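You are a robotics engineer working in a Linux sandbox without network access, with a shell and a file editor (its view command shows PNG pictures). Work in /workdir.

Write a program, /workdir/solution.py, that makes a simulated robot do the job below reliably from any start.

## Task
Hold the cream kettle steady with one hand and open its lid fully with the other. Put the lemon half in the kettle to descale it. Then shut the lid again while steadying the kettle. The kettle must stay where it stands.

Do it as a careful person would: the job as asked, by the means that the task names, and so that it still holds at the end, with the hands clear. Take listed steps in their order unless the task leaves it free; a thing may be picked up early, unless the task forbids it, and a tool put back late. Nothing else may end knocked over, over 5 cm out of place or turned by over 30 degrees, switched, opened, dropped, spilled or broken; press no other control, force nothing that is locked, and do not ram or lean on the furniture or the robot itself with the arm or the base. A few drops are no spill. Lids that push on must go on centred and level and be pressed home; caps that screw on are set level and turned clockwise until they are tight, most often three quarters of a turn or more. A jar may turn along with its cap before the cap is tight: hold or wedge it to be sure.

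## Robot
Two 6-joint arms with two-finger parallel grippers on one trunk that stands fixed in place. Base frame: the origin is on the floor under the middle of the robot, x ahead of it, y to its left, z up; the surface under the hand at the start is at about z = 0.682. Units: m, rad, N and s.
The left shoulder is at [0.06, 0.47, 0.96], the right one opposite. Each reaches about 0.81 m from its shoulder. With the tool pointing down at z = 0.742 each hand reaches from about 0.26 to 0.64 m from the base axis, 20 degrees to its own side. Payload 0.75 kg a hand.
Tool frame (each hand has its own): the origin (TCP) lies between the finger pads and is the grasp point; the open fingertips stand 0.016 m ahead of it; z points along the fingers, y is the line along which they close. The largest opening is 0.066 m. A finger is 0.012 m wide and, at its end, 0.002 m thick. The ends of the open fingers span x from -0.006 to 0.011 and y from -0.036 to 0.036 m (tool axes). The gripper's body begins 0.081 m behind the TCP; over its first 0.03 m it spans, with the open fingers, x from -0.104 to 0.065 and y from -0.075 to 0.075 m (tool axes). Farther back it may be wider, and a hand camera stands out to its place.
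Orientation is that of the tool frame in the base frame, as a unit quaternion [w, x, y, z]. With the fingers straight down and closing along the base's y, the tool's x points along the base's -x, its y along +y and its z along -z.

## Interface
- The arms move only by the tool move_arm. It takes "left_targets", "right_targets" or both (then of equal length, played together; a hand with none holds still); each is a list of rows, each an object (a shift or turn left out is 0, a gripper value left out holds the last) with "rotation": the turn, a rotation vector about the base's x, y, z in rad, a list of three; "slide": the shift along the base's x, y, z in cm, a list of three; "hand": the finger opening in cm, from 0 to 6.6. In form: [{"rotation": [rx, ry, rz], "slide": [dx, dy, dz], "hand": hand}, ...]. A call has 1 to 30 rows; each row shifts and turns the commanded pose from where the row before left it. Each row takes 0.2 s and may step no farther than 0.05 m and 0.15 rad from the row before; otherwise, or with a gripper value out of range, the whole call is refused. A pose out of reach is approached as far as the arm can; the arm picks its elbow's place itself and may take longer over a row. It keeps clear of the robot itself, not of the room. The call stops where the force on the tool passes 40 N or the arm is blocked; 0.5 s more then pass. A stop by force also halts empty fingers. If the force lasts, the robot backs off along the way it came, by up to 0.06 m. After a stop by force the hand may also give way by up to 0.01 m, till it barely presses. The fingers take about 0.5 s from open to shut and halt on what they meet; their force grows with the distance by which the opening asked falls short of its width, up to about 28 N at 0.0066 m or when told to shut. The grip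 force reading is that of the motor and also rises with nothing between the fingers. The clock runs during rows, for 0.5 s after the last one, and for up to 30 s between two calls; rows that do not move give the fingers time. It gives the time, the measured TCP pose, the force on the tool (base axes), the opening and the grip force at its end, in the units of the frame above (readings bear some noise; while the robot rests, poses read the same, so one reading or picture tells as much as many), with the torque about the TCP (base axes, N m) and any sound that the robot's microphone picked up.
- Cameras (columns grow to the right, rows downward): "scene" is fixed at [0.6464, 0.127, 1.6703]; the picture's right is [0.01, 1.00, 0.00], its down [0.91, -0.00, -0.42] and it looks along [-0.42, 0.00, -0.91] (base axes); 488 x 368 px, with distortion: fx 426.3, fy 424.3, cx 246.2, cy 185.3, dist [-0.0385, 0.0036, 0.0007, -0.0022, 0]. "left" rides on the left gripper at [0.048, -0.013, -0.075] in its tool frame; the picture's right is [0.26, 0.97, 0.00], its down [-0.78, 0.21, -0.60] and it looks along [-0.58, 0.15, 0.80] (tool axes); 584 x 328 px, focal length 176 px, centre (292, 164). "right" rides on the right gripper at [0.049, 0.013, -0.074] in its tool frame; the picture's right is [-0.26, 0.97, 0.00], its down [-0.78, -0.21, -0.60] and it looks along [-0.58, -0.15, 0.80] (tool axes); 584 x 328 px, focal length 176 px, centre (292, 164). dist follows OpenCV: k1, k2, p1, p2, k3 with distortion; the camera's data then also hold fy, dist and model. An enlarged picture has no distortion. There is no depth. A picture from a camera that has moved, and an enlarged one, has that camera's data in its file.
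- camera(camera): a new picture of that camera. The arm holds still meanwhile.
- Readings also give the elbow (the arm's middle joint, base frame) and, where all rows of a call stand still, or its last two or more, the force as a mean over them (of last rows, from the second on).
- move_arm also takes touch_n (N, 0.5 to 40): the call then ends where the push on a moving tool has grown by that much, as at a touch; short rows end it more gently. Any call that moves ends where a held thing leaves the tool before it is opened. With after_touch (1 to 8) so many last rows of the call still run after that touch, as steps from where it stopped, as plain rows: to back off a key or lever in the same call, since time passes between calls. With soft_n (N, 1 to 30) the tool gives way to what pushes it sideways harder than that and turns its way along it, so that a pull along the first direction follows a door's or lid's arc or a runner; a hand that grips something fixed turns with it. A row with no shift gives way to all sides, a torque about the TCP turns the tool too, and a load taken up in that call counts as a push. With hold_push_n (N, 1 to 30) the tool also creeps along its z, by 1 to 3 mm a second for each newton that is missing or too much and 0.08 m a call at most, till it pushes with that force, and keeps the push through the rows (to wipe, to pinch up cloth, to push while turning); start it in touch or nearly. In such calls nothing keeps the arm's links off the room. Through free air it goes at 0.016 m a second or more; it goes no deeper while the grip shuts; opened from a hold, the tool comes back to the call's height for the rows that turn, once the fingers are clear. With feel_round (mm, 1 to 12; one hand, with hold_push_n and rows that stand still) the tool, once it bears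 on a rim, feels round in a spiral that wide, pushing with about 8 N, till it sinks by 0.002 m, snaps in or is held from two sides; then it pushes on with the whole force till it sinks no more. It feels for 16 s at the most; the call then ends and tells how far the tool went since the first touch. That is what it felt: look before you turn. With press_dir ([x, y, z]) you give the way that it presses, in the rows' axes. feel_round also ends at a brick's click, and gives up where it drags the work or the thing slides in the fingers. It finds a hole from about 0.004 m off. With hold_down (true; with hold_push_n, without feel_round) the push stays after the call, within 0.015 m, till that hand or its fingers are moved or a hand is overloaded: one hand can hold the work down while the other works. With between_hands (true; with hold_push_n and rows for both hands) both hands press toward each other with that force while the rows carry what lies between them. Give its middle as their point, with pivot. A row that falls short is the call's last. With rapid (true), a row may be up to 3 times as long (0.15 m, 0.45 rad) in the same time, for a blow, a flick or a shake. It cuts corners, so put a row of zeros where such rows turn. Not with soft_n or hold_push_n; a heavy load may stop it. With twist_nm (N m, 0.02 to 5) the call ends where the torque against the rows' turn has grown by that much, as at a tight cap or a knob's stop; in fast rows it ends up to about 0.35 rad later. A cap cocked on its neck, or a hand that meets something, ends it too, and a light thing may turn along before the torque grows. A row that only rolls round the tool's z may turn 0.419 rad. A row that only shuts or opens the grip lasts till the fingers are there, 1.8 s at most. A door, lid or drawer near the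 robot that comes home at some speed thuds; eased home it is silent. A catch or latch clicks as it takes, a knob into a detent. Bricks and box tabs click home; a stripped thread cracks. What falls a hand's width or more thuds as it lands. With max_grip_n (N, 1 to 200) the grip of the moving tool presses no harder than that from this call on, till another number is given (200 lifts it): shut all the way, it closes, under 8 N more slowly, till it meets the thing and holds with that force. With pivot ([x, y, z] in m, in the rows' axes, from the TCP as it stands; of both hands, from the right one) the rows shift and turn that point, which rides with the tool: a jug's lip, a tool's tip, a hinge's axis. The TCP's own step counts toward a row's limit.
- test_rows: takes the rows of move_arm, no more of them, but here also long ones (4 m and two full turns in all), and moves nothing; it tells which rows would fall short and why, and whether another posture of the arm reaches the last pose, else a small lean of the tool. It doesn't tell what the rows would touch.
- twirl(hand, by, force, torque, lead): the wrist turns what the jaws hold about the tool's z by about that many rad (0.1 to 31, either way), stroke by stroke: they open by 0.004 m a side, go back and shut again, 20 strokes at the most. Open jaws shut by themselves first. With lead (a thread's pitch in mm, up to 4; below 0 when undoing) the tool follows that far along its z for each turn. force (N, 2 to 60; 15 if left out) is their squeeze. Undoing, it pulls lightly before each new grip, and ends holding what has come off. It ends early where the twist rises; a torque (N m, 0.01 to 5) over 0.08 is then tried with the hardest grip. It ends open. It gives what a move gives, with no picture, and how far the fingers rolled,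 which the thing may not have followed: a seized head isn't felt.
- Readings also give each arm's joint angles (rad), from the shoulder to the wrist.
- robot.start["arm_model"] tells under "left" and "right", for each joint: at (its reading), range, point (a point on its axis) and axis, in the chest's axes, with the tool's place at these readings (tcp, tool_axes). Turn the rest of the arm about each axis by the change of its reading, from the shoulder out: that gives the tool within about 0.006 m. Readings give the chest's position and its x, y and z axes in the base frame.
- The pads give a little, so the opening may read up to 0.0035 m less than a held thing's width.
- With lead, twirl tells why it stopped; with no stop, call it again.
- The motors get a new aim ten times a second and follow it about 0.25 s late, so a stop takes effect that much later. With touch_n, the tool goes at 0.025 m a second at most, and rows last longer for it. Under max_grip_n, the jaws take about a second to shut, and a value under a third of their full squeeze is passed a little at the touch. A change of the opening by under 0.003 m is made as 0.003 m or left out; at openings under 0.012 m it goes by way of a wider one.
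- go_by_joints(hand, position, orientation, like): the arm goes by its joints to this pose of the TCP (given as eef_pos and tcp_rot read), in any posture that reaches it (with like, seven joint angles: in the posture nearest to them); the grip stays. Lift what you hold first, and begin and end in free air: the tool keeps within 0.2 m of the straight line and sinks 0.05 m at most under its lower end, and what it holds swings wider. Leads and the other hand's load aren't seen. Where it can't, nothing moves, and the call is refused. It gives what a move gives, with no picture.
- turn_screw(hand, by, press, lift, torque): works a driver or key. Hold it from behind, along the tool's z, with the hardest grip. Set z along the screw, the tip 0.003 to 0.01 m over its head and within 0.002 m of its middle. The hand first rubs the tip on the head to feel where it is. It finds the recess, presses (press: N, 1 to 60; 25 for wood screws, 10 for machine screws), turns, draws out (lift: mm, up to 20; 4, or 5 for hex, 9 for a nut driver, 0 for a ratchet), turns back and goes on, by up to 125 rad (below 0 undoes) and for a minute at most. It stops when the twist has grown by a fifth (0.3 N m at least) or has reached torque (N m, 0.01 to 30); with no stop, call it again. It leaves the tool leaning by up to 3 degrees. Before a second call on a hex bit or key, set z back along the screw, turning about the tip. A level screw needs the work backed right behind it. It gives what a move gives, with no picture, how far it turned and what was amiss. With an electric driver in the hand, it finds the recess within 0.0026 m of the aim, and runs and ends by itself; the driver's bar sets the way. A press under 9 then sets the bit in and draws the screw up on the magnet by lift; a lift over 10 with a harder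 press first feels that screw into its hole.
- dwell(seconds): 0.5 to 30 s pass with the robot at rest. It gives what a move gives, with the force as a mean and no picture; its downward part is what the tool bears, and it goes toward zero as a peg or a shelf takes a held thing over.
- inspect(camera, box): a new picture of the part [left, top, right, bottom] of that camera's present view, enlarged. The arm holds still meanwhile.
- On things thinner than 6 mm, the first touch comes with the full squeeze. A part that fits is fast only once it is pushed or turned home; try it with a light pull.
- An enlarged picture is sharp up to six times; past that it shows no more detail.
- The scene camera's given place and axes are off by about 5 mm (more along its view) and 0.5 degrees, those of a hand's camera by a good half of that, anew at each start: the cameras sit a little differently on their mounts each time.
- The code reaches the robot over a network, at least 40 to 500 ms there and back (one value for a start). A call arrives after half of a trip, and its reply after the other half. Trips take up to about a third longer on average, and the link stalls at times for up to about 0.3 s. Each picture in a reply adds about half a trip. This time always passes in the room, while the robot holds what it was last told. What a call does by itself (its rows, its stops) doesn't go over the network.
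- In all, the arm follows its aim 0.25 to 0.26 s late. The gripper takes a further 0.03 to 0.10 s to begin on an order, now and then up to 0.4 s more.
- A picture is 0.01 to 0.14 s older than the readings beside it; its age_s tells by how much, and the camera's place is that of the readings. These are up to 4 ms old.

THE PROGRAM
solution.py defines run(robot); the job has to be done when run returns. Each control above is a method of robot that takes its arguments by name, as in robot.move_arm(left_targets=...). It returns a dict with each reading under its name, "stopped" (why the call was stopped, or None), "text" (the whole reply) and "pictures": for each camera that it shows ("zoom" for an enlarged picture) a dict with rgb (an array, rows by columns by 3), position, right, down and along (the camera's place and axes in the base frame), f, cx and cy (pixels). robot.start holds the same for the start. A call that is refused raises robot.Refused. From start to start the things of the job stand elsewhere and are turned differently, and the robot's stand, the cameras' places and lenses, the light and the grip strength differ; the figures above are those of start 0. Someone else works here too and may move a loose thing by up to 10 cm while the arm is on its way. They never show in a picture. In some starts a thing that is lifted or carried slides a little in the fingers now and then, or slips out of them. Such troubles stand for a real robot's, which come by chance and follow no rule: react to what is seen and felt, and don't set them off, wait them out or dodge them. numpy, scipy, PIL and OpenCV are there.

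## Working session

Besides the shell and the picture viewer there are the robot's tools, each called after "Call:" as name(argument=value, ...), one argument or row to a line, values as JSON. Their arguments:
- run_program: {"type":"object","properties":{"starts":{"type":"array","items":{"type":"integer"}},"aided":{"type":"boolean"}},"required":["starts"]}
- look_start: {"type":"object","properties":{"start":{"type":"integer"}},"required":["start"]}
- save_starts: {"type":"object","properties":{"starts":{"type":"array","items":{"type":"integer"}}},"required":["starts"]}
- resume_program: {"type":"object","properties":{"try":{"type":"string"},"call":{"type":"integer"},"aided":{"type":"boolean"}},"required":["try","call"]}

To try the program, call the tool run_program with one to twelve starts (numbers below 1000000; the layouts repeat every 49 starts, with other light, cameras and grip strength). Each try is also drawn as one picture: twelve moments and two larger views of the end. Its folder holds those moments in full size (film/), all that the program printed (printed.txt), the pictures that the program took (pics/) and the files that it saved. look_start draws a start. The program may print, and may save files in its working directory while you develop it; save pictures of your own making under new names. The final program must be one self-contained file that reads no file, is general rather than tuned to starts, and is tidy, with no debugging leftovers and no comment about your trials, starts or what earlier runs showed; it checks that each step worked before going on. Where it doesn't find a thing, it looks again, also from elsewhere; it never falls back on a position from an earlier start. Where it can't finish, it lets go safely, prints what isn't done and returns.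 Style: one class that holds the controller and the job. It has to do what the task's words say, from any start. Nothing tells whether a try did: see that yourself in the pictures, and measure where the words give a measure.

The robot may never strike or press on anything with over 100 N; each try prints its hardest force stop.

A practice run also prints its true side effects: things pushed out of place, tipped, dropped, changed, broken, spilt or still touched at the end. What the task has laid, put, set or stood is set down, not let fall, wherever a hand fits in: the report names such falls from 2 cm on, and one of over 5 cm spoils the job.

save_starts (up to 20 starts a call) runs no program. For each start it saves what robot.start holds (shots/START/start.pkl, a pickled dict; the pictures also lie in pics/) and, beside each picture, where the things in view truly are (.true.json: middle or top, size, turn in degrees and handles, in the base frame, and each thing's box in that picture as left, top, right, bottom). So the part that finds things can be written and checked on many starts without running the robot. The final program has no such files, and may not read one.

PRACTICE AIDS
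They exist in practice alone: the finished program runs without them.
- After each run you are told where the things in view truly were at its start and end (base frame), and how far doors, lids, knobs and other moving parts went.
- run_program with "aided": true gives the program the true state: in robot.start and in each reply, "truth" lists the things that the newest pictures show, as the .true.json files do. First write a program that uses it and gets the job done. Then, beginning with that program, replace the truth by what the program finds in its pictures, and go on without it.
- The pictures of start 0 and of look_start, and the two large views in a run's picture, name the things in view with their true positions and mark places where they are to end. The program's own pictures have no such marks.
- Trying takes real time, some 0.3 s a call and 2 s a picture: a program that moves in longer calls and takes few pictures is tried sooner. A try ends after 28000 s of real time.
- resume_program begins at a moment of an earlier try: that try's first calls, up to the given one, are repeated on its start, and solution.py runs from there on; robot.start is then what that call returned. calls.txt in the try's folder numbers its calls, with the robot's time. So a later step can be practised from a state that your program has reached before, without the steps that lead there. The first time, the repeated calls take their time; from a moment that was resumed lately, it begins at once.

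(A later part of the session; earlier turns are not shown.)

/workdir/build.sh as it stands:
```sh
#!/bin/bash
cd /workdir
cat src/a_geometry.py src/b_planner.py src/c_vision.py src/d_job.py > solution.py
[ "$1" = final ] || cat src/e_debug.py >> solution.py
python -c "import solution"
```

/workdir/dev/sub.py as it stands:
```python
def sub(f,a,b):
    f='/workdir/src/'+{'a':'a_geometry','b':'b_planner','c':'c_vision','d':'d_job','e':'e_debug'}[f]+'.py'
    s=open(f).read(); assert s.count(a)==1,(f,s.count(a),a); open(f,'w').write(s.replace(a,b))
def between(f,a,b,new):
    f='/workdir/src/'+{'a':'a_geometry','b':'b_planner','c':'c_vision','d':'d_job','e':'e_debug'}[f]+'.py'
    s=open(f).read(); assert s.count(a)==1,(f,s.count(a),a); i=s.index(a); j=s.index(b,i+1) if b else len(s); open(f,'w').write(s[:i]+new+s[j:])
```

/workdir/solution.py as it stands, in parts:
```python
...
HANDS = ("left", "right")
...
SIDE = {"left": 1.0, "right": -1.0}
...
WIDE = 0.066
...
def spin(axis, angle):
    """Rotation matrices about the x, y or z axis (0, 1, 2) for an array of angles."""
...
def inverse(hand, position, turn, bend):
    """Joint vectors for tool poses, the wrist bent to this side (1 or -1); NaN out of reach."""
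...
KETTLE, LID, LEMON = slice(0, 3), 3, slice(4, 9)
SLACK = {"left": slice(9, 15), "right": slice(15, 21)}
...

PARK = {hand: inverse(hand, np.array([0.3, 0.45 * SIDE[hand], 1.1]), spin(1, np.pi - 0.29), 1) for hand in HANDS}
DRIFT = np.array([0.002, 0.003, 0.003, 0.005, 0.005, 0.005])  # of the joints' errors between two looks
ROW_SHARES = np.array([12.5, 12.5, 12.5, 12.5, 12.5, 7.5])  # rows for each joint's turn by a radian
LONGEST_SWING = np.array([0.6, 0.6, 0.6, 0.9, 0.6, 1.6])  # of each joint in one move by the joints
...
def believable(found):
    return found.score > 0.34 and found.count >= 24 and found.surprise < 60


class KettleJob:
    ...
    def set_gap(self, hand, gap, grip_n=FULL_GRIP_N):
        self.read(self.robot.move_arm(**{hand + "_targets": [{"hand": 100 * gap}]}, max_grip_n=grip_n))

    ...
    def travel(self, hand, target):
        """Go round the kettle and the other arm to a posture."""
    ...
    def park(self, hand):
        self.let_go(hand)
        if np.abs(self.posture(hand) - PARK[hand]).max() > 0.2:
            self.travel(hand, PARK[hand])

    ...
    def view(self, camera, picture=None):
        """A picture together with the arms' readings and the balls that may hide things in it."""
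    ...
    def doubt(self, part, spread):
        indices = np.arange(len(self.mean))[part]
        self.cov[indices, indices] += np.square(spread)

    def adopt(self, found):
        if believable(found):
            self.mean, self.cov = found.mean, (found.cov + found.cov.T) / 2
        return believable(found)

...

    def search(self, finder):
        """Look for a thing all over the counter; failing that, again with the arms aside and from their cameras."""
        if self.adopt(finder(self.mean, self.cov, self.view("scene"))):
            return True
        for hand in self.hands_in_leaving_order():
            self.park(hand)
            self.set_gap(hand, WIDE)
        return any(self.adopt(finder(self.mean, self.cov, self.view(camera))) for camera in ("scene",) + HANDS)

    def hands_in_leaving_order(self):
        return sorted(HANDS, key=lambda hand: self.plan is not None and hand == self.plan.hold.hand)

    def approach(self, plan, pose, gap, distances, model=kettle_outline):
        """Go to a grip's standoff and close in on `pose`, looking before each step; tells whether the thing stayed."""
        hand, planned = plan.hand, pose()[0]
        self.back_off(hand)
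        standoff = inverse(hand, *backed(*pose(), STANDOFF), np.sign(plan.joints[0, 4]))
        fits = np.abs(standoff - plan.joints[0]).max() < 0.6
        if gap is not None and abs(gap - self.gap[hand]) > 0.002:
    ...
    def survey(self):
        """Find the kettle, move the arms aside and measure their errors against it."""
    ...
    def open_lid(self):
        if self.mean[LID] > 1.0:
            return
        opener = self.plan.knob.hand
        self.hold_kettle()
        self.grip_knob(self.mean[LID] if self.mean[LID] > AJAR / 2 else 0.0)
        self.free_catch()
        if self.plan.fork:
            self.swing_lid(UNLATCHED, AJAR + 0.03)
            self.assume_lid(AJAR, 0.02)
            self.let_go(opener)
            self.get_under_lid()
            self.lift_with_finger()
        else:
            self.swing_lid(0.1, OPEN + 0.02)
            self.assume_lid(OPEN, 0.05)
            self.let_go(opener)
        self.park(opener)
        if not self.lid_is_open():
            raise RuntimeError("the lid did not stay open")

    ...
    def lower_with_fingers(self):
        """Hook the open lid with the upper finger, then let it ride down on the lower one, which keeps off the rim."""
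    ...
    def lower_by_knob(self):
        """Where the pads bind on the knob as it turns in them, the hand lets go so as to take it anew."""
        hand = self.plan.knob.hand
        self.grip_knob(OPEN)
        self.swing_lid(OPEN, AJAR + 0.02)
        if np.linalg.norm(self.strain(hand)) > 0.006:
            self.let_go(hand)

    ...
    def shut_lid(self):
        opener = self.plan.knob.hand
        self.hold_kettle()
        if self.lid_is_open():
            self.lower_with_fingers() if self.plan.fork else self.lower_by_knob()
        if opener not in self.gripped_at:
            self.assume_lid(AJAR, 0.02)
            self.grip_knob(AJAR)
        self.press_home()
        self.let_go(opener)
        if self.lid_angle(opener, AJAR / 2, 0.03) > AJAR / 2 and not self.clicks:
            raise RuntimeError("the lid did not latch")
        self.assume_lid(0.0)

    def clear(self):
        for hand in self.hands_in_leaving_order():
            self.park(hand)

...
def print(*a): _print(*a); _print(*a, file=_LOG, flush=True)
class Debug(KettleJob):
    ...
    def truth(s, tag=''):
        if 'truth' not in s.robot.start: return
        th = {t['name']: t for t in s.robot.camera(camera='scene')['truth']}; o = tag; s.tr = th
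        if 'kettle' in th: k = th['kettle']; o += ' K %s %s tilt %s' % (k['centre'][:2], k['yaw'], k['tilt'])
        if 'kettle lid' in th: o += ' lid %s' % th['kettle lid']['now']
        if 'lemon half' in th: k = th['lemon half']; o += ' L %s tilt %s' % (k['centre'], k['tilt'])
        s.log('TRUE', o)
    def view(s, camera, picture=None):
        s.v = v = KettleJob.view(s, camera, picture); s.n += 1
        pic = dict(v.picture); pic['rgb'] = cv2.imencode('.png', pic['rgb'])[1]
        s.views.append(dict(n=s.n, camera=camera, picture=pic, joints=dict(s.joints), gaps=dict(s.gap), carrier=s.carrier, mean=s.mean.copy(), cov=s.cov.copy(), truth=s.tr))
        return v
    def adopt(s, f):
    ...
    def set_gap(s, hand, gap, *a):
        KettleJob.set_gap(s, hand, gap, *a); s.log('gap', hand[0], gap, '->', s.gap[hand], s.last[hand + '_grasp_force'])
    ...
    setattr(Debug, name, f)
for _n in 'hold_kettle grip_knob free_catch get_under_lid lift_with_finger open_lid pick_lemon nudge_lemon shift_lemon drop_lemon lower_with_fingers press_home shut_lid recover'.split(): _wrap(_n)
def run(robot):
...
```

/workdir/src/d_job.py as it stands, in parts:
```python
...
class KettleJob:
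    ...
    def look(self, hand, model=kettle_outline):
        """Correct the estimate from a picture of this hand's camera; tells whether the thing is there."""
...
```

```bash
cd /workdir; cp -r src src_031; cat > /tmp/e.py <<'EOF'
from sub import *
sub('d','''PARK = {hand: inverse(hand, np.array([0.3, 0.45 * SIDE[hand], 1.1]), spin(1, np.pi - 0.29), 1) for hand in HANDS}
''','''PARK = {hand: inverse(hand, np.array([0.3, 0.45 * SIDE[hand], 1.1]), spin(1, np.pi - 0.29), 1) for hand in HANDS}
LOOKOUT = {hand: inverse(hand, np.array([0.28, 0.13 * SIDE[hand], 1.07]), spin(1, np.pi), 1) for hand in HANDS}
''')
between('d','    def search(self, finder):','    def hands_in_leaving_order','''    def search(self, finder):
        """Look for a thing all over the counter; failing that, again with the arms aside, then from each hand."""
        if self.adopt(finder(self.mean, self.cov, self.view("scene"))):
            return True
        self.clear()
        if self.adopt(finder(self.mean, self.cov, self.view("scene"))):
            return True
        return any(self.search_from(hand, finder) for hand in HANDS)

    def search_from(self, hand, finder):
        self.set_gap(hand, WIDE)
        self.travel(hand, LOOKOUT[hand])
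        self.doubt(SLACK[hand], DRIFT)
        found = self.adopt(finder(self.mean, self.cov, self.view(hand)))
        self.park(hand)
        return found

''')
sub('d','''            self.lower_with_fingers() if self.plan.fork else self.lower_by_knob()
''','''            if self.plan.fork:
                self.lower_with_fingers()
            else:
                self.lower_by_knob()
''')
sub('e','lower_with_fingers press_home','lower_with_fingers lower_by_knob search_from press_home')
EOF
cd dev; PYTHONPATH=. python /tmp/e.py; cd ..; ./build.sh; cat >> solution.py <<'EOF'
def run(robot):
    d = Debug(robot); d.truth(); d.survey(); m, c = d.mean.copy(), d.cov.copy()
    for hand in HANDS:
        for finder in (search_kettle, search_lemon):
            d.mean, d.cov = m.copy(), c.copy()
            if finder is search_kettle: d.mean[KETTLE] = [0.45, 0.1, 0.0]
            ok = d.search_from(hand, finder)
            print(hand, finder.__name__, ok, d.mean[KETTLE] if finder is search_kettle else d.mean[LEMON])
    _p.dump(d.views, open('views.pkl', 'wb'))
EOF
python -c "
import solution as s
print(s.LOOKOUT)"
```

```text
{'left': array([-0.996,  0.156,  1.338,  0.   ,  1.647, -0.996]), 'right': array([ 0.996,  0.156,  1.338, -0.   ,  1.647,  0.996])}
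```

Call:
run_program(
  starts=[0,7,9,22,31,40,41,45],
  aided=true,
)

```text
start 0: the program ran to its end; ended at 50 s after 37 calls; force stops 0; side effects: none; picture: runs/032_start0/film.png
truly, at the start (base frame, m): kettle middle [0.421, 0.137, 0.78], turned -147.0 degrees; kettle lid middle [0.444, 0.152, 0.881], turned to -0.0 degrees (shut 0.0, open 82.0); lemon half middle [0.467, -0.033, 0.695], turned 85.0 degrees; lid middle [0.52, 0.365, 0.777], turned -81.0 degrees; kettle switch middle [0.348, 0.205, 0.704], turned to -0.0 degrees (shut 0.0, open 14.0)
truly, at the end (base frame, m): kettle middle [0.421, 0.137, 0.78], turned -147.0 degrees; kettle lid middle [0.444, 0.152, 0.881], turned to -0.0 degrees (shut 0.0, open 82.0); lemon half middle [0.467, -0.033, 0.695], turned 85.0 degrees; lid middle [0.52, 0.365, 0.777], turned -81.0 degrees; apricot jam jar middle [0.52, 0.365, 0.731], turned -81.0 degrees; slice of bread middle [0.449, 0.56, 0.694]
truly, parts that move: kettle lid turns from 0 (shut) to 82 (open) degrees: -0 at the start, -0 to -0 on the way, -0 at the end; kettle switch turns from 0 (shut) to 14 (open) degrees: -0 at the start, -0 to -0 on the way, -0 at the end
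left search_kettle True [0.44  0.142 3.658]
left search_lemon False [0. 0. 0. 0. 0.]
right search_kettle True [0.458 0.134 3.67 ]
right search_lemon True [ 0.477 -0.052 -0.     0.    -0.   ]

start 7: the program ran to its end; ended at 48 s after 38 calls; force stops 0; side effects: none; picture: runs/032_start7/film.png
truly, at the start (base frame, m): kettle middle [0.372, 0.121, 0.78], turned 173.0 degrees; kettle lid middle [0.4, 0.117, 0.881], turned to -0.0 degrees (shut 0.0, open 82.0); lemon half middle [0.343, -0.124, 0.695], turned -176.0 degrees; kettle switch middle [0.36, 0.22, 0.704], turned to -0.0 degrees (shut 0.0, open 14.0); lid middle [0.52, 0.365, 0.777], turned -81.0 degrees; apricot jam jar middle [0.52, 0.365, 0.731], turned -81.0 degrees
truly, at the end (base frame, m): kettle middle [0.372, 0.121, 0.78], turned 173.0 degrees; kettle lid middle [0.4, 0.117, 0.881], turned to -0.0 degrees (shut 0.0, open 82.0); lemon half middle [0.343, -0.124, 0.695], turned -176.0 degrees; lid middle [0.52, 0.365, 0.777], turned -81.0 degrees; apricot jam jar middle [0.52, 0.365, 0.731], turned -81.0 degrees; slice of bread middle [0.449, 0.56, 0.694]; lid middle [0.63, 0.41, 0.777], turned -76.0 degrees; kettle switch middle [0.36, 0.22, 0.704], turned to -0.0 degrees (shut 0.0, open 14.0); toaster browning dial middle [0.573, 0.59, 0.751], turned to 90.0 degrees (shut 0.0, open 180.0)
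truly, parts that move: kettle lid turns from 0 (shut) to 82 (open) degrees: -0 at the start, -0 to -0 on the way, -0 at the end; kettle switch turns from 0 (shut) to 14 (open) degrees: -0 at the start, -0 to -0 on the way, -0 at the end; toaster browning dial turns from 0 (shut) to 180 (open) degrees: 90 at the start, 90 to 90 on the way, 90 at the end
left search_kettle True [0.41  0.115 3.004]
left search_lemon True [ 0.352 -0.121  0.     0.     0.   ]
right search_kettle True [0.393 0.14  3.034]
right search_lemon True [ 0.329 -0.096 -0.     0.    -0.   ]

start 9: the program ran to its end; ended at 49 s after 37 calls; force stops 0; side effects: none; picture: runs/032_start9/film.png
truly, at the start (base frame, m): kettle middle [0.555, 0.128, 0.78], turned -77.0 degrees; kettle lid middle [0.549, 0.156, 0.881], turned to -0.0 degrees (shut 0.0, open 82.0); lemon half middle [0.445, -0.123, 0.695], turned -40.0 degrees; lid middle [0.52, 0.315, 0.777], turned -81.0 degrees; apricot jam jar middle [0.52, 0.315, 0.731], turned -81.0 degrees; kettle switch middle [0.467, 0.083, 0.704], turned to -0.0 degrees (shut 0.0, open 14.0); lid middle [0.63, 0.36, 0.777], turned -76.0 degrees
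truly, at the end (base frame, m): kettle middle [0.555, 0.128, 0.78], turned -77.0 degrees; kettle lid middle [0.549, 0.156, 0.881], turned to -0.0 degrees (shut 0.0, open 82.0); lemon half middle [0.445, -0.123, 0.695], turned -40.0 degrees; lid middle [0.52, 0.315, 0.777], turned -81.0 degrees; slice of bread middle [0.449, 0.51, 0.694]; bread tray middle [0.45, 0.58, 0.704], turned -90.0 degrees
truly, parts that move: kettle lid turns from 0 (shut) to 82 (open) degrees: -0 at the start, -0 to -0 on the way, -0 at the end; kettle switch turns from 0 (shut) to 14 (open) degrees: -0 at the start, -0 to -0 on the way, -0 at the end
left search_kettle True [0.565 0.157 4.927]
left search_lemon True [ 0.448 -0.108  0.    -0.     0.   ]
right search_kettle False [0.45 0.1  0.  ]
right search_lemon True [ 0.429 -0.112 -0.     0.    -0.   ]

start 22: the program ran to its end; ended at 57 s after 37 calls; force stops 0; side effects: none; picture: runs/032_start22/film.png
truly, at the start (base frame, m): kettle middle [0.407, 0.149, 0.78], turned -154.0 degrees; kettle lid middle [0.432, 0.161, 0.881], turned to -0.0 degrees (shut 0.0, open 82.0); lemon half middle [0.518, -0.035, 0.695], turned -164.0 degrees; lid middle [0.52, 0.365, 0.777], turned -81.0 degrees; apricot jam jar middle [0.52, 0.365, 0.731], turned -81.0 degrees; lid middle [0.63, 0.41, 0.777], turned -76.0 degrees; kettle switch middle [0.343, 0.226, 0.704], turned to -0.0 degrees (shut 0.0, open 14.0); strawberry jam jar middle [0.63, 0.41, 0.731], turned -76.0 degrees; slice of bread middle [0.449, 0.56, 0.694]; toaster lever middle [0.67, 0.601, 0.808], slid to -0.0 (shut 0.0, open 0.06)
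truly, at the end (base frame, m): kettle middle [0.407, 0.149, 0.78], turned -154.0 degrees; kettle lid middle [0.432, 0.161, 0.881], turned to -0.0 degrees (shut 0.0, open 82.0); lemon half middle [0.518, -0.035, 0.695], turned -164.0 degrees; lid middle [0.52, 0.365, 0.777], turned -81.0 degrees; apricot jam jar middle [0.52, 0.365, 0.731], turned -81.0 degrees; slice of bread middle [0.449, 0.56, 0.694]
truly, parts that move: kettle lid turns from 0 (shut) to 82 (open) degrees: -0 at the start, -0 to -0 on the way, -0 at the end; kettle switch turns from 0 (shut) to 14 (open) degrees: -0 at the start, -0 to -0 on the way, -0 at the end; toaster lever slides from 0 (shut) to 60 (open) mm: -0 at the start, -0 to -0 on the way, -0 at the end
left search_kettle True [0.434 0.155 3.519]
left search_lemon False [0. 0. 0. 0. 0.]
right search_kettle True [0.453 0.102 3.06 ]
right search_lemon False [0. 0. 0. 0. 0.]

start 31: the program ran to its end; ended at 52 s after 38 calls; force stops 0; side effects: none; picture: runs/032_start31/film.png
truly, at the start (base frame, m): kettle middle [0.447, 0.096, 0.78], turned -67.0 degrees; kettle lid middle [0.437, 0.122, 0.881], turned to -0.0 degrees (shut 0.0, open 82.0); lemon half middle [0.389, -0.102, 0.695], turned -115.0 degrees; kettle switch middle [0.367, 0.036, 0.704], turned to -0.0 degrees (shut 0.0, open 14.0); lid middle [0.52, 0.315, 0.777], turned -81.0 degrees; apricot jam jar middle [0.52, 0.315, 0.731], turned -81.0 degrees
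truly, at the end (base frame, m): kettle middle [0.447, 0.096, 0.78], turned -67.0 degrees; kettle lid middle [0.437, 0.122, 0.881], turned to -0.0 degrees (shut 0.0, open 82.0); lemon half middle [0.389, -0.102, 0.695], turned -115.0 degrees; lid middle [0.52, 0.315, 0.777], turned -81.0 degrees; slice of bread middle [0.449, 0.51, 0.694]; toaster browning dial middle [0.573, 0.54, 0.751], turned to 90.0 degrees (shut 0.0, open 180.0); bread tray middle [0.45, 0.58, 0.704], turned -90.0 degrees; apricot jam jar middle [0.52, 0.315, 0.731], turned -81.0 degrees
truly, parts that move: kettle lid turns from 0 (shut) to 82 (open) degrees: -0 at the start, -0 to -0 on the way, -0 at the end; kettle switch turns from 0 (shut) to 14 (open) degrees: -0 at the start, -0 to -0 on the way, -0 at the end; toaster browning dial turns from 0 (shut) to 180 (open) degrees: 90 at the start, 90 to 90 on the way, 90 at the end
left search_kettle True [0.437 0.125 5.099]
left search_lemon True [ 0.379 -0.103  0.     0.     0.   ]
right search_kettle True [0.452 0.102 4.004]
right search_lemon True [ 0.418 -0.106 -0.     0.    -0.   ]

start 40: the program ran to its end; ended at 59 s after 38 calls; force stops 0; side effects: none; picture: runs/032_start40/film.png
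truly, at the start (base frame, m): kettle middle [0.425, 0.071, 0.78], turned -97.0 degrees; kettle lid middle [0.429, 0.099, 0.881], turned to -0.0 degrees (shut 0.0, open 82.0); lemon half middle [0.519, -0.125, 0.695], turned -72.0 degrees; kettle switch middle [0.327, 0.058, 0.704], turned to -0.0 degrees (shut 0.0, open 14.0); lid middle [0.57, 0.315, 0.777], turned -81.0 degrees
truly, at the end (base frame, m): kettle middle [0.425, 0.071, 0.78], turned -97.0 degrees; kettle lid middle [0.429, 0.099, 0.881], turned to -0.0 degrees (shut 0.0, open 82.0); lemon half middle [0.519, -0.125, 0.695], turned -72.0 degrees; lid middle [0.57, 0.315, 0.777], turned -81.0 degrees
truly, parts that move: kettle lid turns from 0 (shut) to 82 (open) degrees: -0 at the start, -0 to -0 on the way, -0 at the end; kettle switch turns from 0 (shut) to 14 (open) degrees: -0 at the start, -0 to -0 on the way, -0 at the end
left search_kettle True [0.431 0.105 4.606]
left search_lemon False [0. 0. 0. 0. 0.]
right search_kettle True [ 0.41  -0.451  4.491]
right search_lemon True [ 0.507 -0.111 -0.     0.    -0.   ]

start 41: the program ran to its end; ended at 59 s after 38 calls; force stops 0; side effects: none; picture: runs/032_start41/film.png
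truly, at the start (base frame, m): kettle middle [0.468, 0.047, 0.78], turned 106.0 degrees; kettle lid middle [0.476, 0.02, 0.881], turned to -0.0 degrees (shut 0.0, open 82.0); lemon half middle [0.456, -0.174, 0.695], turned 21.0 degrees; lid middle [0.52, 0.265, 0.777], turned -81.0 degrees; apricot jam jar middle [0.52, 0.265, 0.731], turned -81.0 degrees; kettle switch middle [0.554, 0.097, 0.704], turned to -0.0 degrees (shut 0.0, open 14.0); lid middle [0.63, 0.31, 0.777], turned -76.0 degrees
truly, at the end (base frame, m): kettle middle [0.468, 0.047, 0.78], turned 106.0 degrees; kettle lid middle [0.476, 0.02, 0.881], turned to -0.0 degrees (shut 0.0, open 82.0); lemon half middle [0.456, -0.174, 0.695], turned 21.0 degrees; lid middle [0.52, 0.265, 0.777], turned -81.0 degrees; slice of bread middle [0.449, 0.46, 0.694]; bread tray middle [0.45, 0.53, 0.704], turned -90.0 degrees; toaster browning dial middle [0.573, 0.49, 0.751], turned to 90.0 degrees (shut 0.0, open 180.0)
truly, parts that move: kettle lid turns from 0 (shut) to 82 (open) degrees: -0 at the start, -0 to -0 on the way, -0 at the end; kettle switch turns from 0 (shut) to 14 (open) degrees: -0 at the start, -0 to -0 on the way, -0 at the end; toaster browning dial turns from 0 (shut) to 180 (open) degrees: 90 at the start, 90 to 90 on the way, 90 at the end
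left search_kettle True [0.476 0.022 1.826]
left search_lemon True [ 0.441 -0.183  0.    -0.     0.   ]
right search_kettle True [0.455 0.093 0.011]
right search_lemon True [ 0.432 -0.136 -0.     0.    -0.   ]

start 45: the program ran to its end; ended at 49 s after 39 calls; force stops 0; side effects: none; picture: runs/032_start45/film.png
truly, at the start (base frame, m): kettle middle [0.461, 0.065, 0.78], turned 22.0 degrees; kettle lid middle [0.435, 0.055, 0.881], turned to -0.0 degrees (shut 0.0, open 82.0); lemon half middle [0.384, -0.177, 0.695], turned 106.0 degrees; lid middle [0.52, 0.315, 0.777], turned -81.0 degrees; kettle switch middle [0.519, -0.016, 0.704], turned to -0.0 degrees (shut 0.0, open 14.0)
truly, at the end (base frame, m): kettle middle [0.461, 0.065, 0.78], turned 22.0 degrees; kettle lid middle [0.435, 0.055, 0.881], turned to -0.0 degrees (shut 0.0, open 82.0); lemon half middle [0.384, -0.177, 0.695], turned 106.0 degrees; lid middle [0.52, 0.315, 0.777], turned -81.0 degrees; slice of bread middle [0.449, 0.51, 0.694]
truly, parts that move: kettle lid turns from 0 (shut) to 82 (open) degrees: -0 at the start, -0 to -0 on the way, -0 at the end; kettle switch turns from 0 (shut) to 14 (open) degrees: -0 at the start, -0 to -0 on the way, -0 at the end
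left search_kettle True [0.458 0.041 0.345]
left search_lemon True [ 0.416 -0.167  0.    -0.     0.   ]
right search_kettle True [0.452 0.095 4.484]
right search_lemon True [ 0.36  -0.158  0.     0.    -0.   ]
```

```bash
cd /workdir; for s in 0 7 9 22 31 40 41 45; do echo == $s; grep -E "see" runs/032_start$s/log.txt | tail -4 | cut -c1-170; done; python - <<'EOF'
import cv2, numpy as np, glob
rows=[]
for s in (0,22,41,45):
    f=sorted(glob.glob(f'runs/032_start{s}/v*.jpg'))[-4:]
    rows.append(np.hstack([cv2.imread(f[1]),cv2.imread(f[3])]))
cv2.imwrite('/tmp/look.png',np.vstack(rows))
EOF
```

```text
== 0
   20   see 9 left 0.49 n309 s4 ok lw0.56 K [0.44  0.142 3.658] lid -0.1 L [0. 0. 0. 0. 0.] [-21.   1.  -2.  35.  18.  44.]
   30   see 10 left 0.15 n55 s13 BAD K [0.444 0.15  3.724] lid 0.4 L [ 0.439 -0.045  0.217 -0.385  1.   ] [ -17.   -5.  -10. -136.  -86.   61.]
   38   see 11 right 0.42 n83 s1 ok K [0.458 0.134 3.67 ] lid 0.4 L [0. 0. 0. 0. 0.] [ -0. -10.  -2.  14.  21.   2.]
   46   see 12 right 0.75 n46 s3 ok K [0.444 0.15  3.724] lid 0.4 L [ 0.477 -0.052 -0.     0.    -0.   ] [  6. -23. -11.   2.  33.   4.]
== 7
   19   see 9 left 0.51 n283 s1 ok lw0.55 K [0.41  0.115 3.004] lid -0.1 L [0. 0. 0. 0. 0.] [  9.  -1.  -3. -20.  -7.  -2.]
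   29   see 10 left 0.76 n62 s12 ok K [0.415 0.115 3.009] lid 0.0 L [ 0.352 -0.121  0.     0.     0.   ] [  4. -46. -21.  -1.  58.   9.]
   36   see 11 right 0.47 n179 s3 ok lw0.34 K [0.393 0.14  3.034] lid -0.1 L [0. 0. 0. 0. 0.] [  8.  10.  -2. -24.  -5. -13.]
   44   see 12 right 0.70 n59 s12 ok K [0.415 0.115 3.009] lid 0.0 L [ 0.329 -0.096 -0.     0.    -0.   ] [  3. -48. -30.   5.  54.   0.]
== 9
   19   see 9 left 0.54 n275 s5 ok lw0.38 K [0.565 0.157 4.927] lid -0.2 L [0. 0. 0. 0. 0.] [ 21.   9.   2. -31. -29. -17.]
   28   see 10 left 0.79 n32 s0 ok K [0.537 0.163 4.944] lid 0.5 L [ 0.448 -0.108  0.    -0.     0.   ] [ 1. -6. -2. -7. 15. -2.]
   36   see 11 right 0.28 n117 s27 BAD lw0.10 K [ 0.602 -0.222  5.3  ] lid 0.6 L [0. 0. 0. 0. 0.] [  26.    8.   -1.  186.  -52. -135.]
   46   see 12 right 0.68 n62 s9 ok K [0.537 0.163 4.944] lid 0.5 L [ 0.429 -0.112 -0.     0.    -0.   ] [  9. -41. -23.   6.  49.   7.]
== 22
   22   see 9 left 0.50 n307 s1 ok lw0.55 K [0.434 0.155 3.519] lid -0.1 L [0. 0. 0. 0. 0.] [-7. -1.  1.  9.  9. -1.]
   33   see 10 left nothing
   42   see 11 right 0.30 n132 s4 ok K [0.453 0.102 3.06 ] lid 0.3 L [0. 0. 0. 0. 0.] [-0.  5.  8. -1. 28. 21.]
   53   see 12 right 0.74 n17 s0 BAD K [0.439 0.169 3.583] lid 0.3 L [ 0.527 -0.022 -0.     0.    -0.   ] [-0.  0.  1.  0.  9.  4.]
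== 31
   22   see 9 left 0.57 n215 s2 ok lw0.59 K [0.437 0.125 5.099] lid -0.1 L [0. 0. 0. 0. 0.] [ -3.  -4.   5.   3. -15. -29.]
   32   see 10 left 0.78 n61 s9 ok K [0.432 0.123 5.107] lid 0.4 L [ 0.379 -0.103  0.     0.     0.   ] [  1. -41. -19.   0.  52.   8.]
   39   see 11 right 0.43 n72 s1 ok K [0.452 0.102 4.004] lid 0.4 L [0. 0. 0. 0. 0.] [ 1.  0.  4. 10. 35. -4.]
   48   see 12 right 0.78 n62 s4 ok K [0.432 0.123 5.107] lid 0.4 L [ 0.418 -0.106 -0.     0.    -0.   ] [  6. -27. -15.   6.  32.   4.]
== 40
   26   see 9 left 0.56 n202 s3 ok lw0.60 K [0.431 0.105 4.606] lid -0.2 L [0. 0. 0. 0. 0.] [-11.  -4.   6.  11. -24. -12.]
   36   see 10 left nothing
   44   see 11 right 0.48 n47 s17 ok K [ 0.41  -0.451  4.491] lid 0.1 L [0. 0. 0. 0. 0.] [  10.   18.    5.  159.    6. -116.]
   55   see 12 right 0.63 n62 s10 ok K [0.432 0.1   4.593] lid 0.1 L [ 0.507 -0.111 -0.     0.    -0.   ] [ 14. -41. -22.   6.  48.  12.]
== 41
   23   see 9 left 0.56 n186 s1 ok lw0.59 K [0.476 0.022 1.826] lid 0.1 L [0. 0. 0. 0. 0.] [-5.  1. -0. 41. 13. 11.]
   34   see 10 left 0.82 n37 s0 ok K [0.474 0.012 1.86 ] lid 0.2 L [ 0.441 -0.183  0.    -0.     0.   ] [ 1. -7. -2. -7. 19. -3.]
   43   see 11 right 0.54 n51 s9 ok K [0.455 0.093 0.011] lid 0.2 L [0. 0. 0. 0. 0.] [  26.    2.   -3.  -45.  -48. -100.]
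   54   see 12 right 0.67 n62 s9 ok K [0.474 0.012 1.86 ] lid 0.2 L [ 0.432 -0.136 -0.     0.    -0.   ] [ 10. -40. -24.   5.  44.   9.]
== 45
   20   see 9 left 0.52 n156 s3 ok lw0.43 K [0.458 0.041 0.345] lid 0.2 L [0. 0. 0. 0. 0.] [ 13.   4.  -2. -60.  -8. -21.]
   29   see 10 left 0.82 n29 s0 ok K [0.43  0.05  0.386] lid 0.6 L [ 0.416 -0.167  0.    -0.     0.   ] [ 1. -2.  0. -7. 14. -3.]
   36   see 11 right 0.36 n110 s5 ok K [0.452 0.095 4.484] lid 0.6 L [0. 0. 0. 0. 0.] [ 15.  -1.  -5. -65. -52. -63.]
   45   see 12 right 0.78 n59 s7 ok K [0.43  0.05  0.386] lid 0.6 L [ 0.36  -0.158  0.     0.    -0.   ] [  7. -36. -23.   6.  40.   5.]
```

View /tmp/look.png

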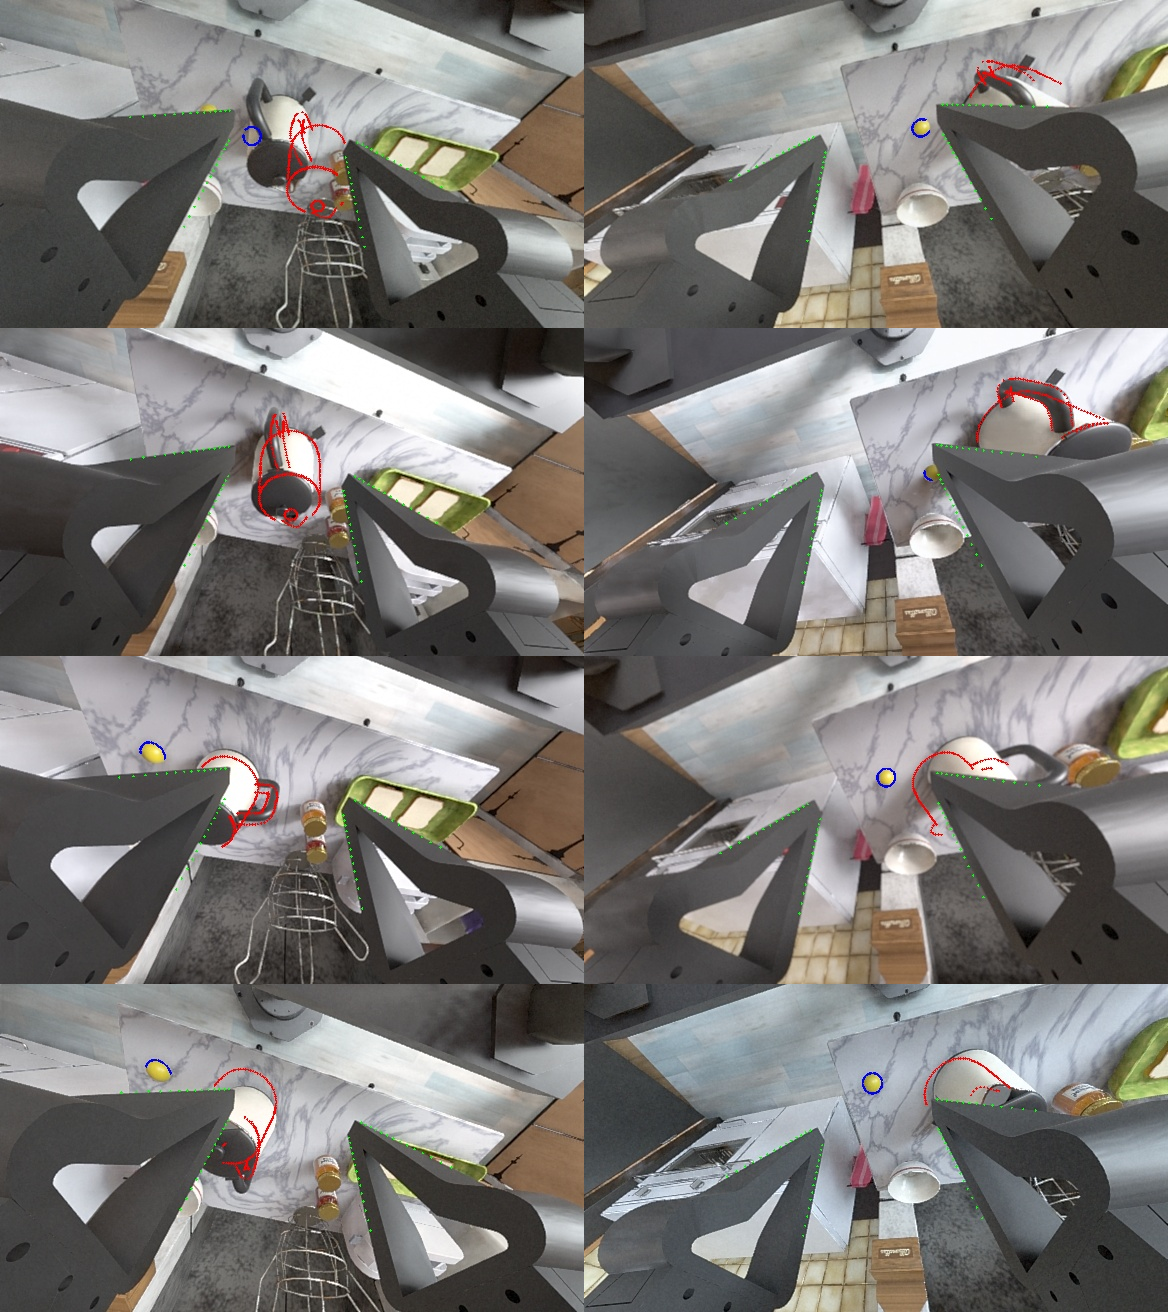

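```bash
cd /workdir; cat > /tmp/e.py <<'EOF'
from sub import *
between('d','PARK = {hand','DRIFT = ','''PARK, LOOKOUT = ({hand: inverse(hand, np.array([x, y * SIDE[hand], 1.1]), spin(1, np.pi - 0.29), 1) for hand in HANDS}
                 for x, y in ((0.3, 0.45), (0.26, 0.11)))
''')
between('d','def believable(found):','class KettleJob','''def believable(found, wariness=0.8):
    """The more of an outline a picture shows, the less it can match by chance."""
    return found.count >= 24 and found.score > 0.22 + wariness / np.sqrt(found.count) and found.surprise < 60


''')
between('d','    def search_from(self','    def hands_in_leaving_order','''    def search_from(self, hand, finder):
        self.set_gap(hand, WIDE)
        self.travel(hand, LOOKOUT[hand])
        self.doubt(SLACK[hand], DRIFT)
        found = finder(self.mean, self.cov, self.view(hand))
        self.park(hand)
        return believable(found, 3.0) and self.adopt(found)

''')
EOF
cd dev; PYTHONPATH=. python /tmp/e.py; cd ..; ./build.sh; cat >> solution.py <<'EOF'
def run(robot):
    d = Debug(robot); d.truth(); d.survey(); m, c = d.mean.copy(), d.cov.copy()
    for hand in HANDS:
        for finder in (search_kettle, search_lemon):
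            d.mean, d.cov = m.copy(), c.copy()
            if finder is search_kettle: d.mean[KETTLE] = [0.45, 0.1, 0.0]
            def f(*a):
                r = finder(*a); print('   ', r.count, round(r.score, 2)); return r
            ok = d.search_from(hand, f)
            print(hand, finder.__name__, ok, (d.mean[KETTLE] - m[KETTLE]) if finder is search_kettle else d.mean[LEMON])
    _p.dump(d.views, open('views.pkl', 'wb'))
EOF
python -c "
import solution as s
print(s.LOOKOUT, s.PARK)"
```

```text
{'left': array([-1.193,  0.101,  1.339,  0.269,  1.591, -1.173]), 'right': array([ 1.193,  0.101,  1.339, -0.269,  1.591,  1.173])} {'left': array([-0.109, -0.574,  1.987,  0.031,  1.44 , -0.109]), 'right': array([ 0.109, -0.574,  1.987, -0.031,  1.44 ,  0.109])}
```

Call:
run_program(
  starts=[0,9,22,40,41,45],
  aided=true,
)

```text
start 0: the program ran to its end; ended at 52 s after 37 calls; force stops 0; side effects: none; picture: runs/033_start0/film.png
truly, at the start (base frame, m): kettle middle [0.421, 0.137, 0.78], turned -147.0 degrees; kettle lid middle [0.444, 0.152, 0.881], turned to -0.0 degrees (shut 0.0, open 82.0); lemon half middle [0.467, -0.033, 0.695], turned 85.0 degrees; lid middle [0.52, 0.365, 0.777], turned -81.0 degrees; kettle switch middle [0.348, 0.205, 0.704], turned to -0.0 degrees (shut 0.0, open 14.0)
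truly, at the end (base frame, m): kettle middle [0.421, 0.137, 0.78], turned -147.0 degrees; kettle lid middle [0.444, 0.152, 0.881], turned to -0.0 degrees (shut 0.0, open 82.0); lemon half middle [0.467, -0.033, 0.695], turned 85.0 degrees; lid middle [0.52, 0.365, 0.777], turned -81.0 degrees; apricot jam jar middle [0.52, 0.365, 0.731], turned -81.0 degrees; slice of bread middle [0.449, 0.56, 0.694]
truly, parts that move: kettle lid turns from 0 (shut) to 82 (open) degrees: -0 at the start, -0 to -0 on the way, -0 at the end; kettle switch turns from 0 (shut) to 14 (open) degrees: -0 at the start, -0 to -0 on the way, -0 at the end
    312 0.49
left search_kettle True [-0.006 -0.01  -0.067]
    61 0.76
left search_lemon True [ 0.453 -0.05   0.     0.     0.   ]
    104 0.32
right search_kettle False [ 0.006 -0.05  -3.724]
    61 0.77
right search_lemon True [ 0.482 -0.043 -0.     0.    -0.   ]

start 9: the program ran to its end; ended at 52 s after 37 calls; force stops 0; side effects: none; picture: runs/033_start9/film.png
truly, at the start (base frame, m): kettle middle [0.555, 0.128, 0.78], turned -77.0 degrees; kettle lid middle [0.549, 0.156, 0.881], turned to -0.0 degrees (shut 0.0, open 82.0); lemon half middle [0.445, -0.123, 0.695], turned -40.0 degrees; lid middle [0.52, 0.315, 0.777], turned -81.0 degrees; apricot jam jar middle [0.52, 0.315, 0.731], turned -81.0 degrees; kettle switch middle [0.467, 0.083, 0.704], turned to -0.0 degrees (shut 0.0, open 14.0); lid middle [0.63, 0.36, 0.777], turned -76.0 degrees
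truly, at the end (base frame, m): kettle middle [0.555, 0.128, 0.78], turned -77.0 degrees; kettle lid middle [0.549, 0.156, 0.881], turned to -0.0 degrees (shut 0.0, open 82.0); lemon half middle [0.445, -0.123, 0.695], turned -40.0 degrees; lid middle [0.52, 0.315, 0.777], turned -81.0 degrees; slice of bread middle [0.449, 0.51, 0.694]
truly, parts that move: kettle lid turns from 0 (shut) to 82 (open) degrees: -0 at the start, -0 to -0 on the way, -0 at the end; kettle switch turns from 0 (shut) to 14 (open) degrees: -0 at the start, -0 to -0 on the way, -0 at the end
    283 0.52
left search_kettle True [ 0.037 -0.001 -0.017]
    65 0.79
left search_lemon True [ 0.461 -0.115  0.     0.     0.   ]
    56 0.51
right search_kettle False [-0.087 -0.063 -4.944]
    62 0.65
right search_lemon True [ 0.427 -0.116  0.     0.    -0.   ]

start 22: the program ran to its end; ended at 60 s after 37 calls; force stops 0; side effects: none; picture: runs/033_start22/film.png
truly, at the start (base frame, m): kettle middle [0.407, 0.149, 0.78], turned -154.0 degrees; kettle lid middle [0.432, 0.161, 0.881], turned to -0.0 degrees (shut 0.0, open 82.0); lemon half middle [0.518, -0.035, 0.695], turned -164.0 degrees; lid middle [0.52, 0.365, 0.777], turned -81.0 degrees; apricot jam jar middle [0.52, 0.365, 0.731], turned -81.0 degrees; lid middle [0.63, 0.41, 0.777], turned -76.0 degrees; kettle switch middle [0.343, 0.226, 0.704], turned to -0.0 degrees (shut 0.0, open 14.0); strawberry jam jar middle [0.63, 0.41, 0.731], turned -76.0 degrees; slice of bread middle [0.449, 0.56, 0.694]; toaster lever middle [0.67, 0.601, 0.808], slid to -0.0 (shut 0.0, open 0.06)
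truly, at the end (base frame, m): kettle middle [0.407, 0.149, 0.78], turned -154.0 degrees; kettle lid middle [0.432, 0.161, 0.881], turned to -0.0 degrees (shut 0.0, open 82.0); lemon half middle [0.518, -0.035, 0.695], turned -164.0 degrees; lid middle [0.52, 0.365, 0.777], turned -81.0 degrees; apricot jam jar middle [0.52, 0.365, 0.731], turned -81.0 degrees; slice of bread middle [0.449, 0.56, 0.694]
truly, parts that move: kettle lid turns from 0 (shut) to 82 (open) degrees: -0 at the start, -0 to -0 on the way, -0 at the end; kettle switch turns from 0 (shut) to 14 (open) degrees: -0 at the start, -0 to -0 on the way, -0 at the end; toaster lever slides from 0 (shut) to 60 (open) mm: -0 at the start, -0 to -0 on the way, -0 at the end
    313 0.51
left search_kettle True [-0.001 -0.014 -0.051]
    65 0.64
left search_lemon True [ 0.511 -0.046  0.     0.     0.   ]
    270 0.42
right search_kettle True [-0.006  0.007 -0.005]
    65 0.71
right search_lemon True [ 0.535 -0.011 -0.     0.    -0.   ]

start 40: the program ran to its end; ended at 63 s after 38 calls; force stops 0; side effects: none; picture: runs/033_start40/film.png
truly, at the start (base frame, m): kettle middle [0.425, 0.071, 0.78], turned -97.0 degrees; kettle lid middle [0.429, 0.099, 0.881], turned to -0.0 degrees (shut 0.0, open 82.0); lemon half middle [0.519, -0.125, 0.695], turned -72.0 degrees; kettle switch middle [0.327, 0.058, 0.704], turned to -0.0 degrees (shut 0.0, open 14.0); lid middle [0.57, 0.315, 0.777], turned -81.0 degrees
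truly, at the end (base frame, m): kettle middle [0.425, 0.071, 0.78], turned -97.0 degrees; kettle lid middle [0.429, 0.099, 0.881], turned to -0.0 degrees (shut 0.0, open 82.0); lemon half middle [0.519, -0.125, 0.695], turned -72.0 degrees; lid middle [0.57, 0.315, 0.777], turned -81.0 degrees
truly, parts that move: kettle lid turns from 0 (shut) to 82 (open) degrees: -0 at the start, -0 to -0 on the way, -0 at the end; kettle switch turns from 0 (shut) to 14 (open) degrees: -0 at the start, -0 to -0 on the way, -0 at the end
    307 0.53
left search_kettle True [-0.003  0.012  0.026]
    64 0.63
left search_lemon True [ 0.516 -0.111  0.     0.     0.   ]
    248 0.42
right search_kettle True [-0.008  0.009  0.004]
    61 0.59
right search_lemon False [0. 0. 0. 0. 0.]

start 41: the program ran to its end; ended at 62 s after 38 calls; force stops 0; side effects: none; picture: runs/033_start41/film.png
truly, at the start (base frame, m): kettle middle [0.468, 0.047, 0.78], turned 106.0 degrees; kettle lid middle [0.476, 0.02, 0.881], turned to -0.0 degrees (shut 0.0, open 82.0); lemon half middle [0.456, -0.174, 0.695], turned 21.0 degrees; lid middle [0.52, 0.265, 0.777], turned -81.0 degrees; apricot jam jar middle [0.52, 0.265, 0.731], turned -81.0 degrees; kettle switch middle [0.554, 0.097, 0.704], turned to -0.0 degrees (shut 0.0, open 14.0); lid middle [0.63, 0.31, 0.777], turned -76.0 degrees
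truly, at the end (base frame, m): kettle middle [0.468, 0.047, 0.78], turned 106.0 degrees; kettle lid middle [0.476, 0.02, 0.881], turned to -0.0 degrees (shut 0.0, open 82.0); lemon half middle [0.456, -0.174, 0.695], turned 21.0 degrees; lid middle [0.52, 0.265, 0.777], turned -81.0 degrees; slice of bread middle [0.449, 0.46, 0.694]; bread tray middle [0.45, 0.53, 0.704], turned -90.0 degrees; toaster browning dial middle [0.573, 0.49, 0.751], turned to 90.0 degrees (shut 0.0, open 180.0)
truly, parts that move: kettle lid turns from 0 (shut) to 82 (open) degrees: -0 at the start, -0 to -0 on the way, -0 at the end; kettle switch turns from 0 (shut) to 14 (open) degrees: -0 at the start, -0 to -0 on the way, -0 at the end; toaster browning dial turns from 0 (shut) to 180 (open) degrees: 90 at the start, 90 to 90 on the way, 90 at the end
    249 0.58
left search_kettle True [-0.009  0.004 -0.04 ]
    64 0.78
left search_lemon True [ 0.441 -0.183  0.     0.     0.   ]
    245 0.5
right search_kettle True [-0.018  0.015  0.07 ]
    62 0.63
right search_lemon True [ 0.425 -0.145  0.     0.    -0.   ]

start 45: the program ran to its end; ended at 50 s after 39 calls; force stops 0; side effects: none; picture: runs/033_start45/film.png
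truly, at the start (base frame, m): kettle middle [0.461, 0.065, 0.78], turned 22.0 degrees; kettle lid middle [0.435, 0.055, 0.881], turned to -0.0 degrees (shut 0.0, open 82.0); lemon half middle [0.384, -0.177, 0.695], turned 106.0 degrees; lid middle [0.52, 0.315, 0.777], turned -81.0 degrees; kettle switch middle [0.519, -0.016, 0.704], turned to -0.0 degrees (shut 0.0, open 14.0)
truly, at the end (base frame, m): kettle middle [0.461, 0.065, 0.78], turned 22.0 degrees; kettle lid middle [0.435, 0.055, 0.881], turned to -0.0 degrees (shut 0.0, open 82.0); lemon half middle [0.384, -0.177, 0.695], turned 106.0 degrees; lid middle [0.52, 0.315, 0.777], turned -81.0 degrees; slice of bread middle [0.449, 0.51, 0.694]
truly, parts that move: kettle lid turns from 0 (shut) to 82 (open) degrees: -0 at the start, -0 to -0 on the way, -0 at the end; kettle switch turns from 0 (shut) to 14 (open) degrees: -0 at the start, -0 to -0 on the way, -0 at the end
    173 0.47
left search_kettle True [ 0.053  0.001 -0.008]
    64 0.84
left search_lemon True [ 0.428 -0.194  0.     0.     0.   ]
    178 0.57
right search_kettle True [-0.014  0.004  0.057]
    63 0.78
right search_lemon True [ 0.355 -0.158  0.     0.     0.   ]
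```

```bash
cd /workdir; cat dev/lplans.py dev/t_moved.py; awk 'length>120{print FILENAME": "FNR": "length}' src/[a-d]*.py; python -m pyflakes --version 2>&1 | head -1
```

```text
from off import *
def g(p):
    if p is None: return '-'
    d=np.linalg.norm(forward(p.hand,p.joints)[3]-SHOULDER[p.hand],axis=1).max()
    return p.hand[0].upper()+'%.1f['%p.cost+','.join(f'{np.degrees(v):.0f}' if k in('azimuth','elevation','dip','roll') else f'{v*1000:.0f}' if k in('x','y','height','ahead','shy') else f'{v:g}' for k,v in p.grip.items() if k!='place')+']%.0f'%(d*1000)
def corner(s):
    st=pickle.load(open(f'/workdir/shots/{s}/start.pkl','rb'));return counter_corner(fresh()[0],mkview('scene',st['pictures']['scene'],st))
if __name__=='__main__':
  for s in (range(49) if len(sys.argv)<2 else map(int,sys.argv[1:])):
    k,l=layout(s);t=time.time();C=corner(s);o=f'{s} {np.degrees(k[2]):.0f} {C} ';l=np.r_[l,0,0,0]
    for _ in range(4):
        P=plan_lemon(k,l,C,None,None,[])
        if not P: o+='NONE';break
        p=P.pick;o+=g(p)+' '
        if P.drop: o+=('' if l[4] else 'DIRECT ')+g(P.drop);break
        l=np.r_[np.array([p.grip['x'],p.grip['y']])+ROLLS*(p.grip['roll']!=0)*np.array([np.cos(p.grip['azimuth']),np.sin(p.grip['azimuth'])]),0,0,1]
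    print(o,'%.0fs'%(time.time()-t),flush=True)
from lplans import *
def chain(k,l,C):
    o='';n=0
    for _ in range(4):
        P=plan_lemon(k,l,C,None,None,[])
        if not P: return o+'NONE'
        p=P.pick;o+=g(p)+' '
        if P.drop: return o+('' if l[4] else 'DIRECT ')+g(P.drop)
        if 'way' in p.grip: o+='NUDGE ';l=np.r_[l[:2]+.85*(nudge_pose(p.grip,l,1.)[0]-nudge_pose(p.grip,l,0.)[0])[:2],0,0,0];continue
        l=np.r_[np.array([p.grip['x'],p.grip['y']])+ROLLS*(p.grip['roll']!=0)*np.array([np.cos(p.grip['azimuth']),np.sin(p.grip['azimuth'])]),0,0,l[4] or p.grip['roll']!=0]
    return o+'LOOP'
def moved(s,n):
    k,l0=layout(s);C=corner(s);rng=np.random.default_rng(s);out=[]
    while len(out)<n:
        a=rng.uniform(0,6.283);l=l0+rng.uniform(.05,.1)*np.array([np.cos(a),np.sin(a)])
        if (l-C).min()>.025 and lemon_room(k,l[None])[0]>.032 and l[0]<C[0]+.34: out.append(l)
    return k,C,out
if __name__=='__main__':
  for s in map(int,sys.argv[1:]):
    k,C,L=moved(s,3)
    for i,l in enumerate(L): print(s,i,'%.0f'%np.degrees(k[2]),k[:2],l,'room %.0f'%(1e3*lemon_room(k,l[None])[0]),chain(k,np.r_[l,0,0,0],C),flush=True)
src/b_planner.py: 149: 121
src/b_planner.py: 164: 127
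src/b_planner.py: 378: 123
src/d_job.py: 187: 124
src/d_job.py: 201: 121
src/d_job.py: 295: 123
src/d_job.py: 314: 123
python3.13: No module named pyflakes
```

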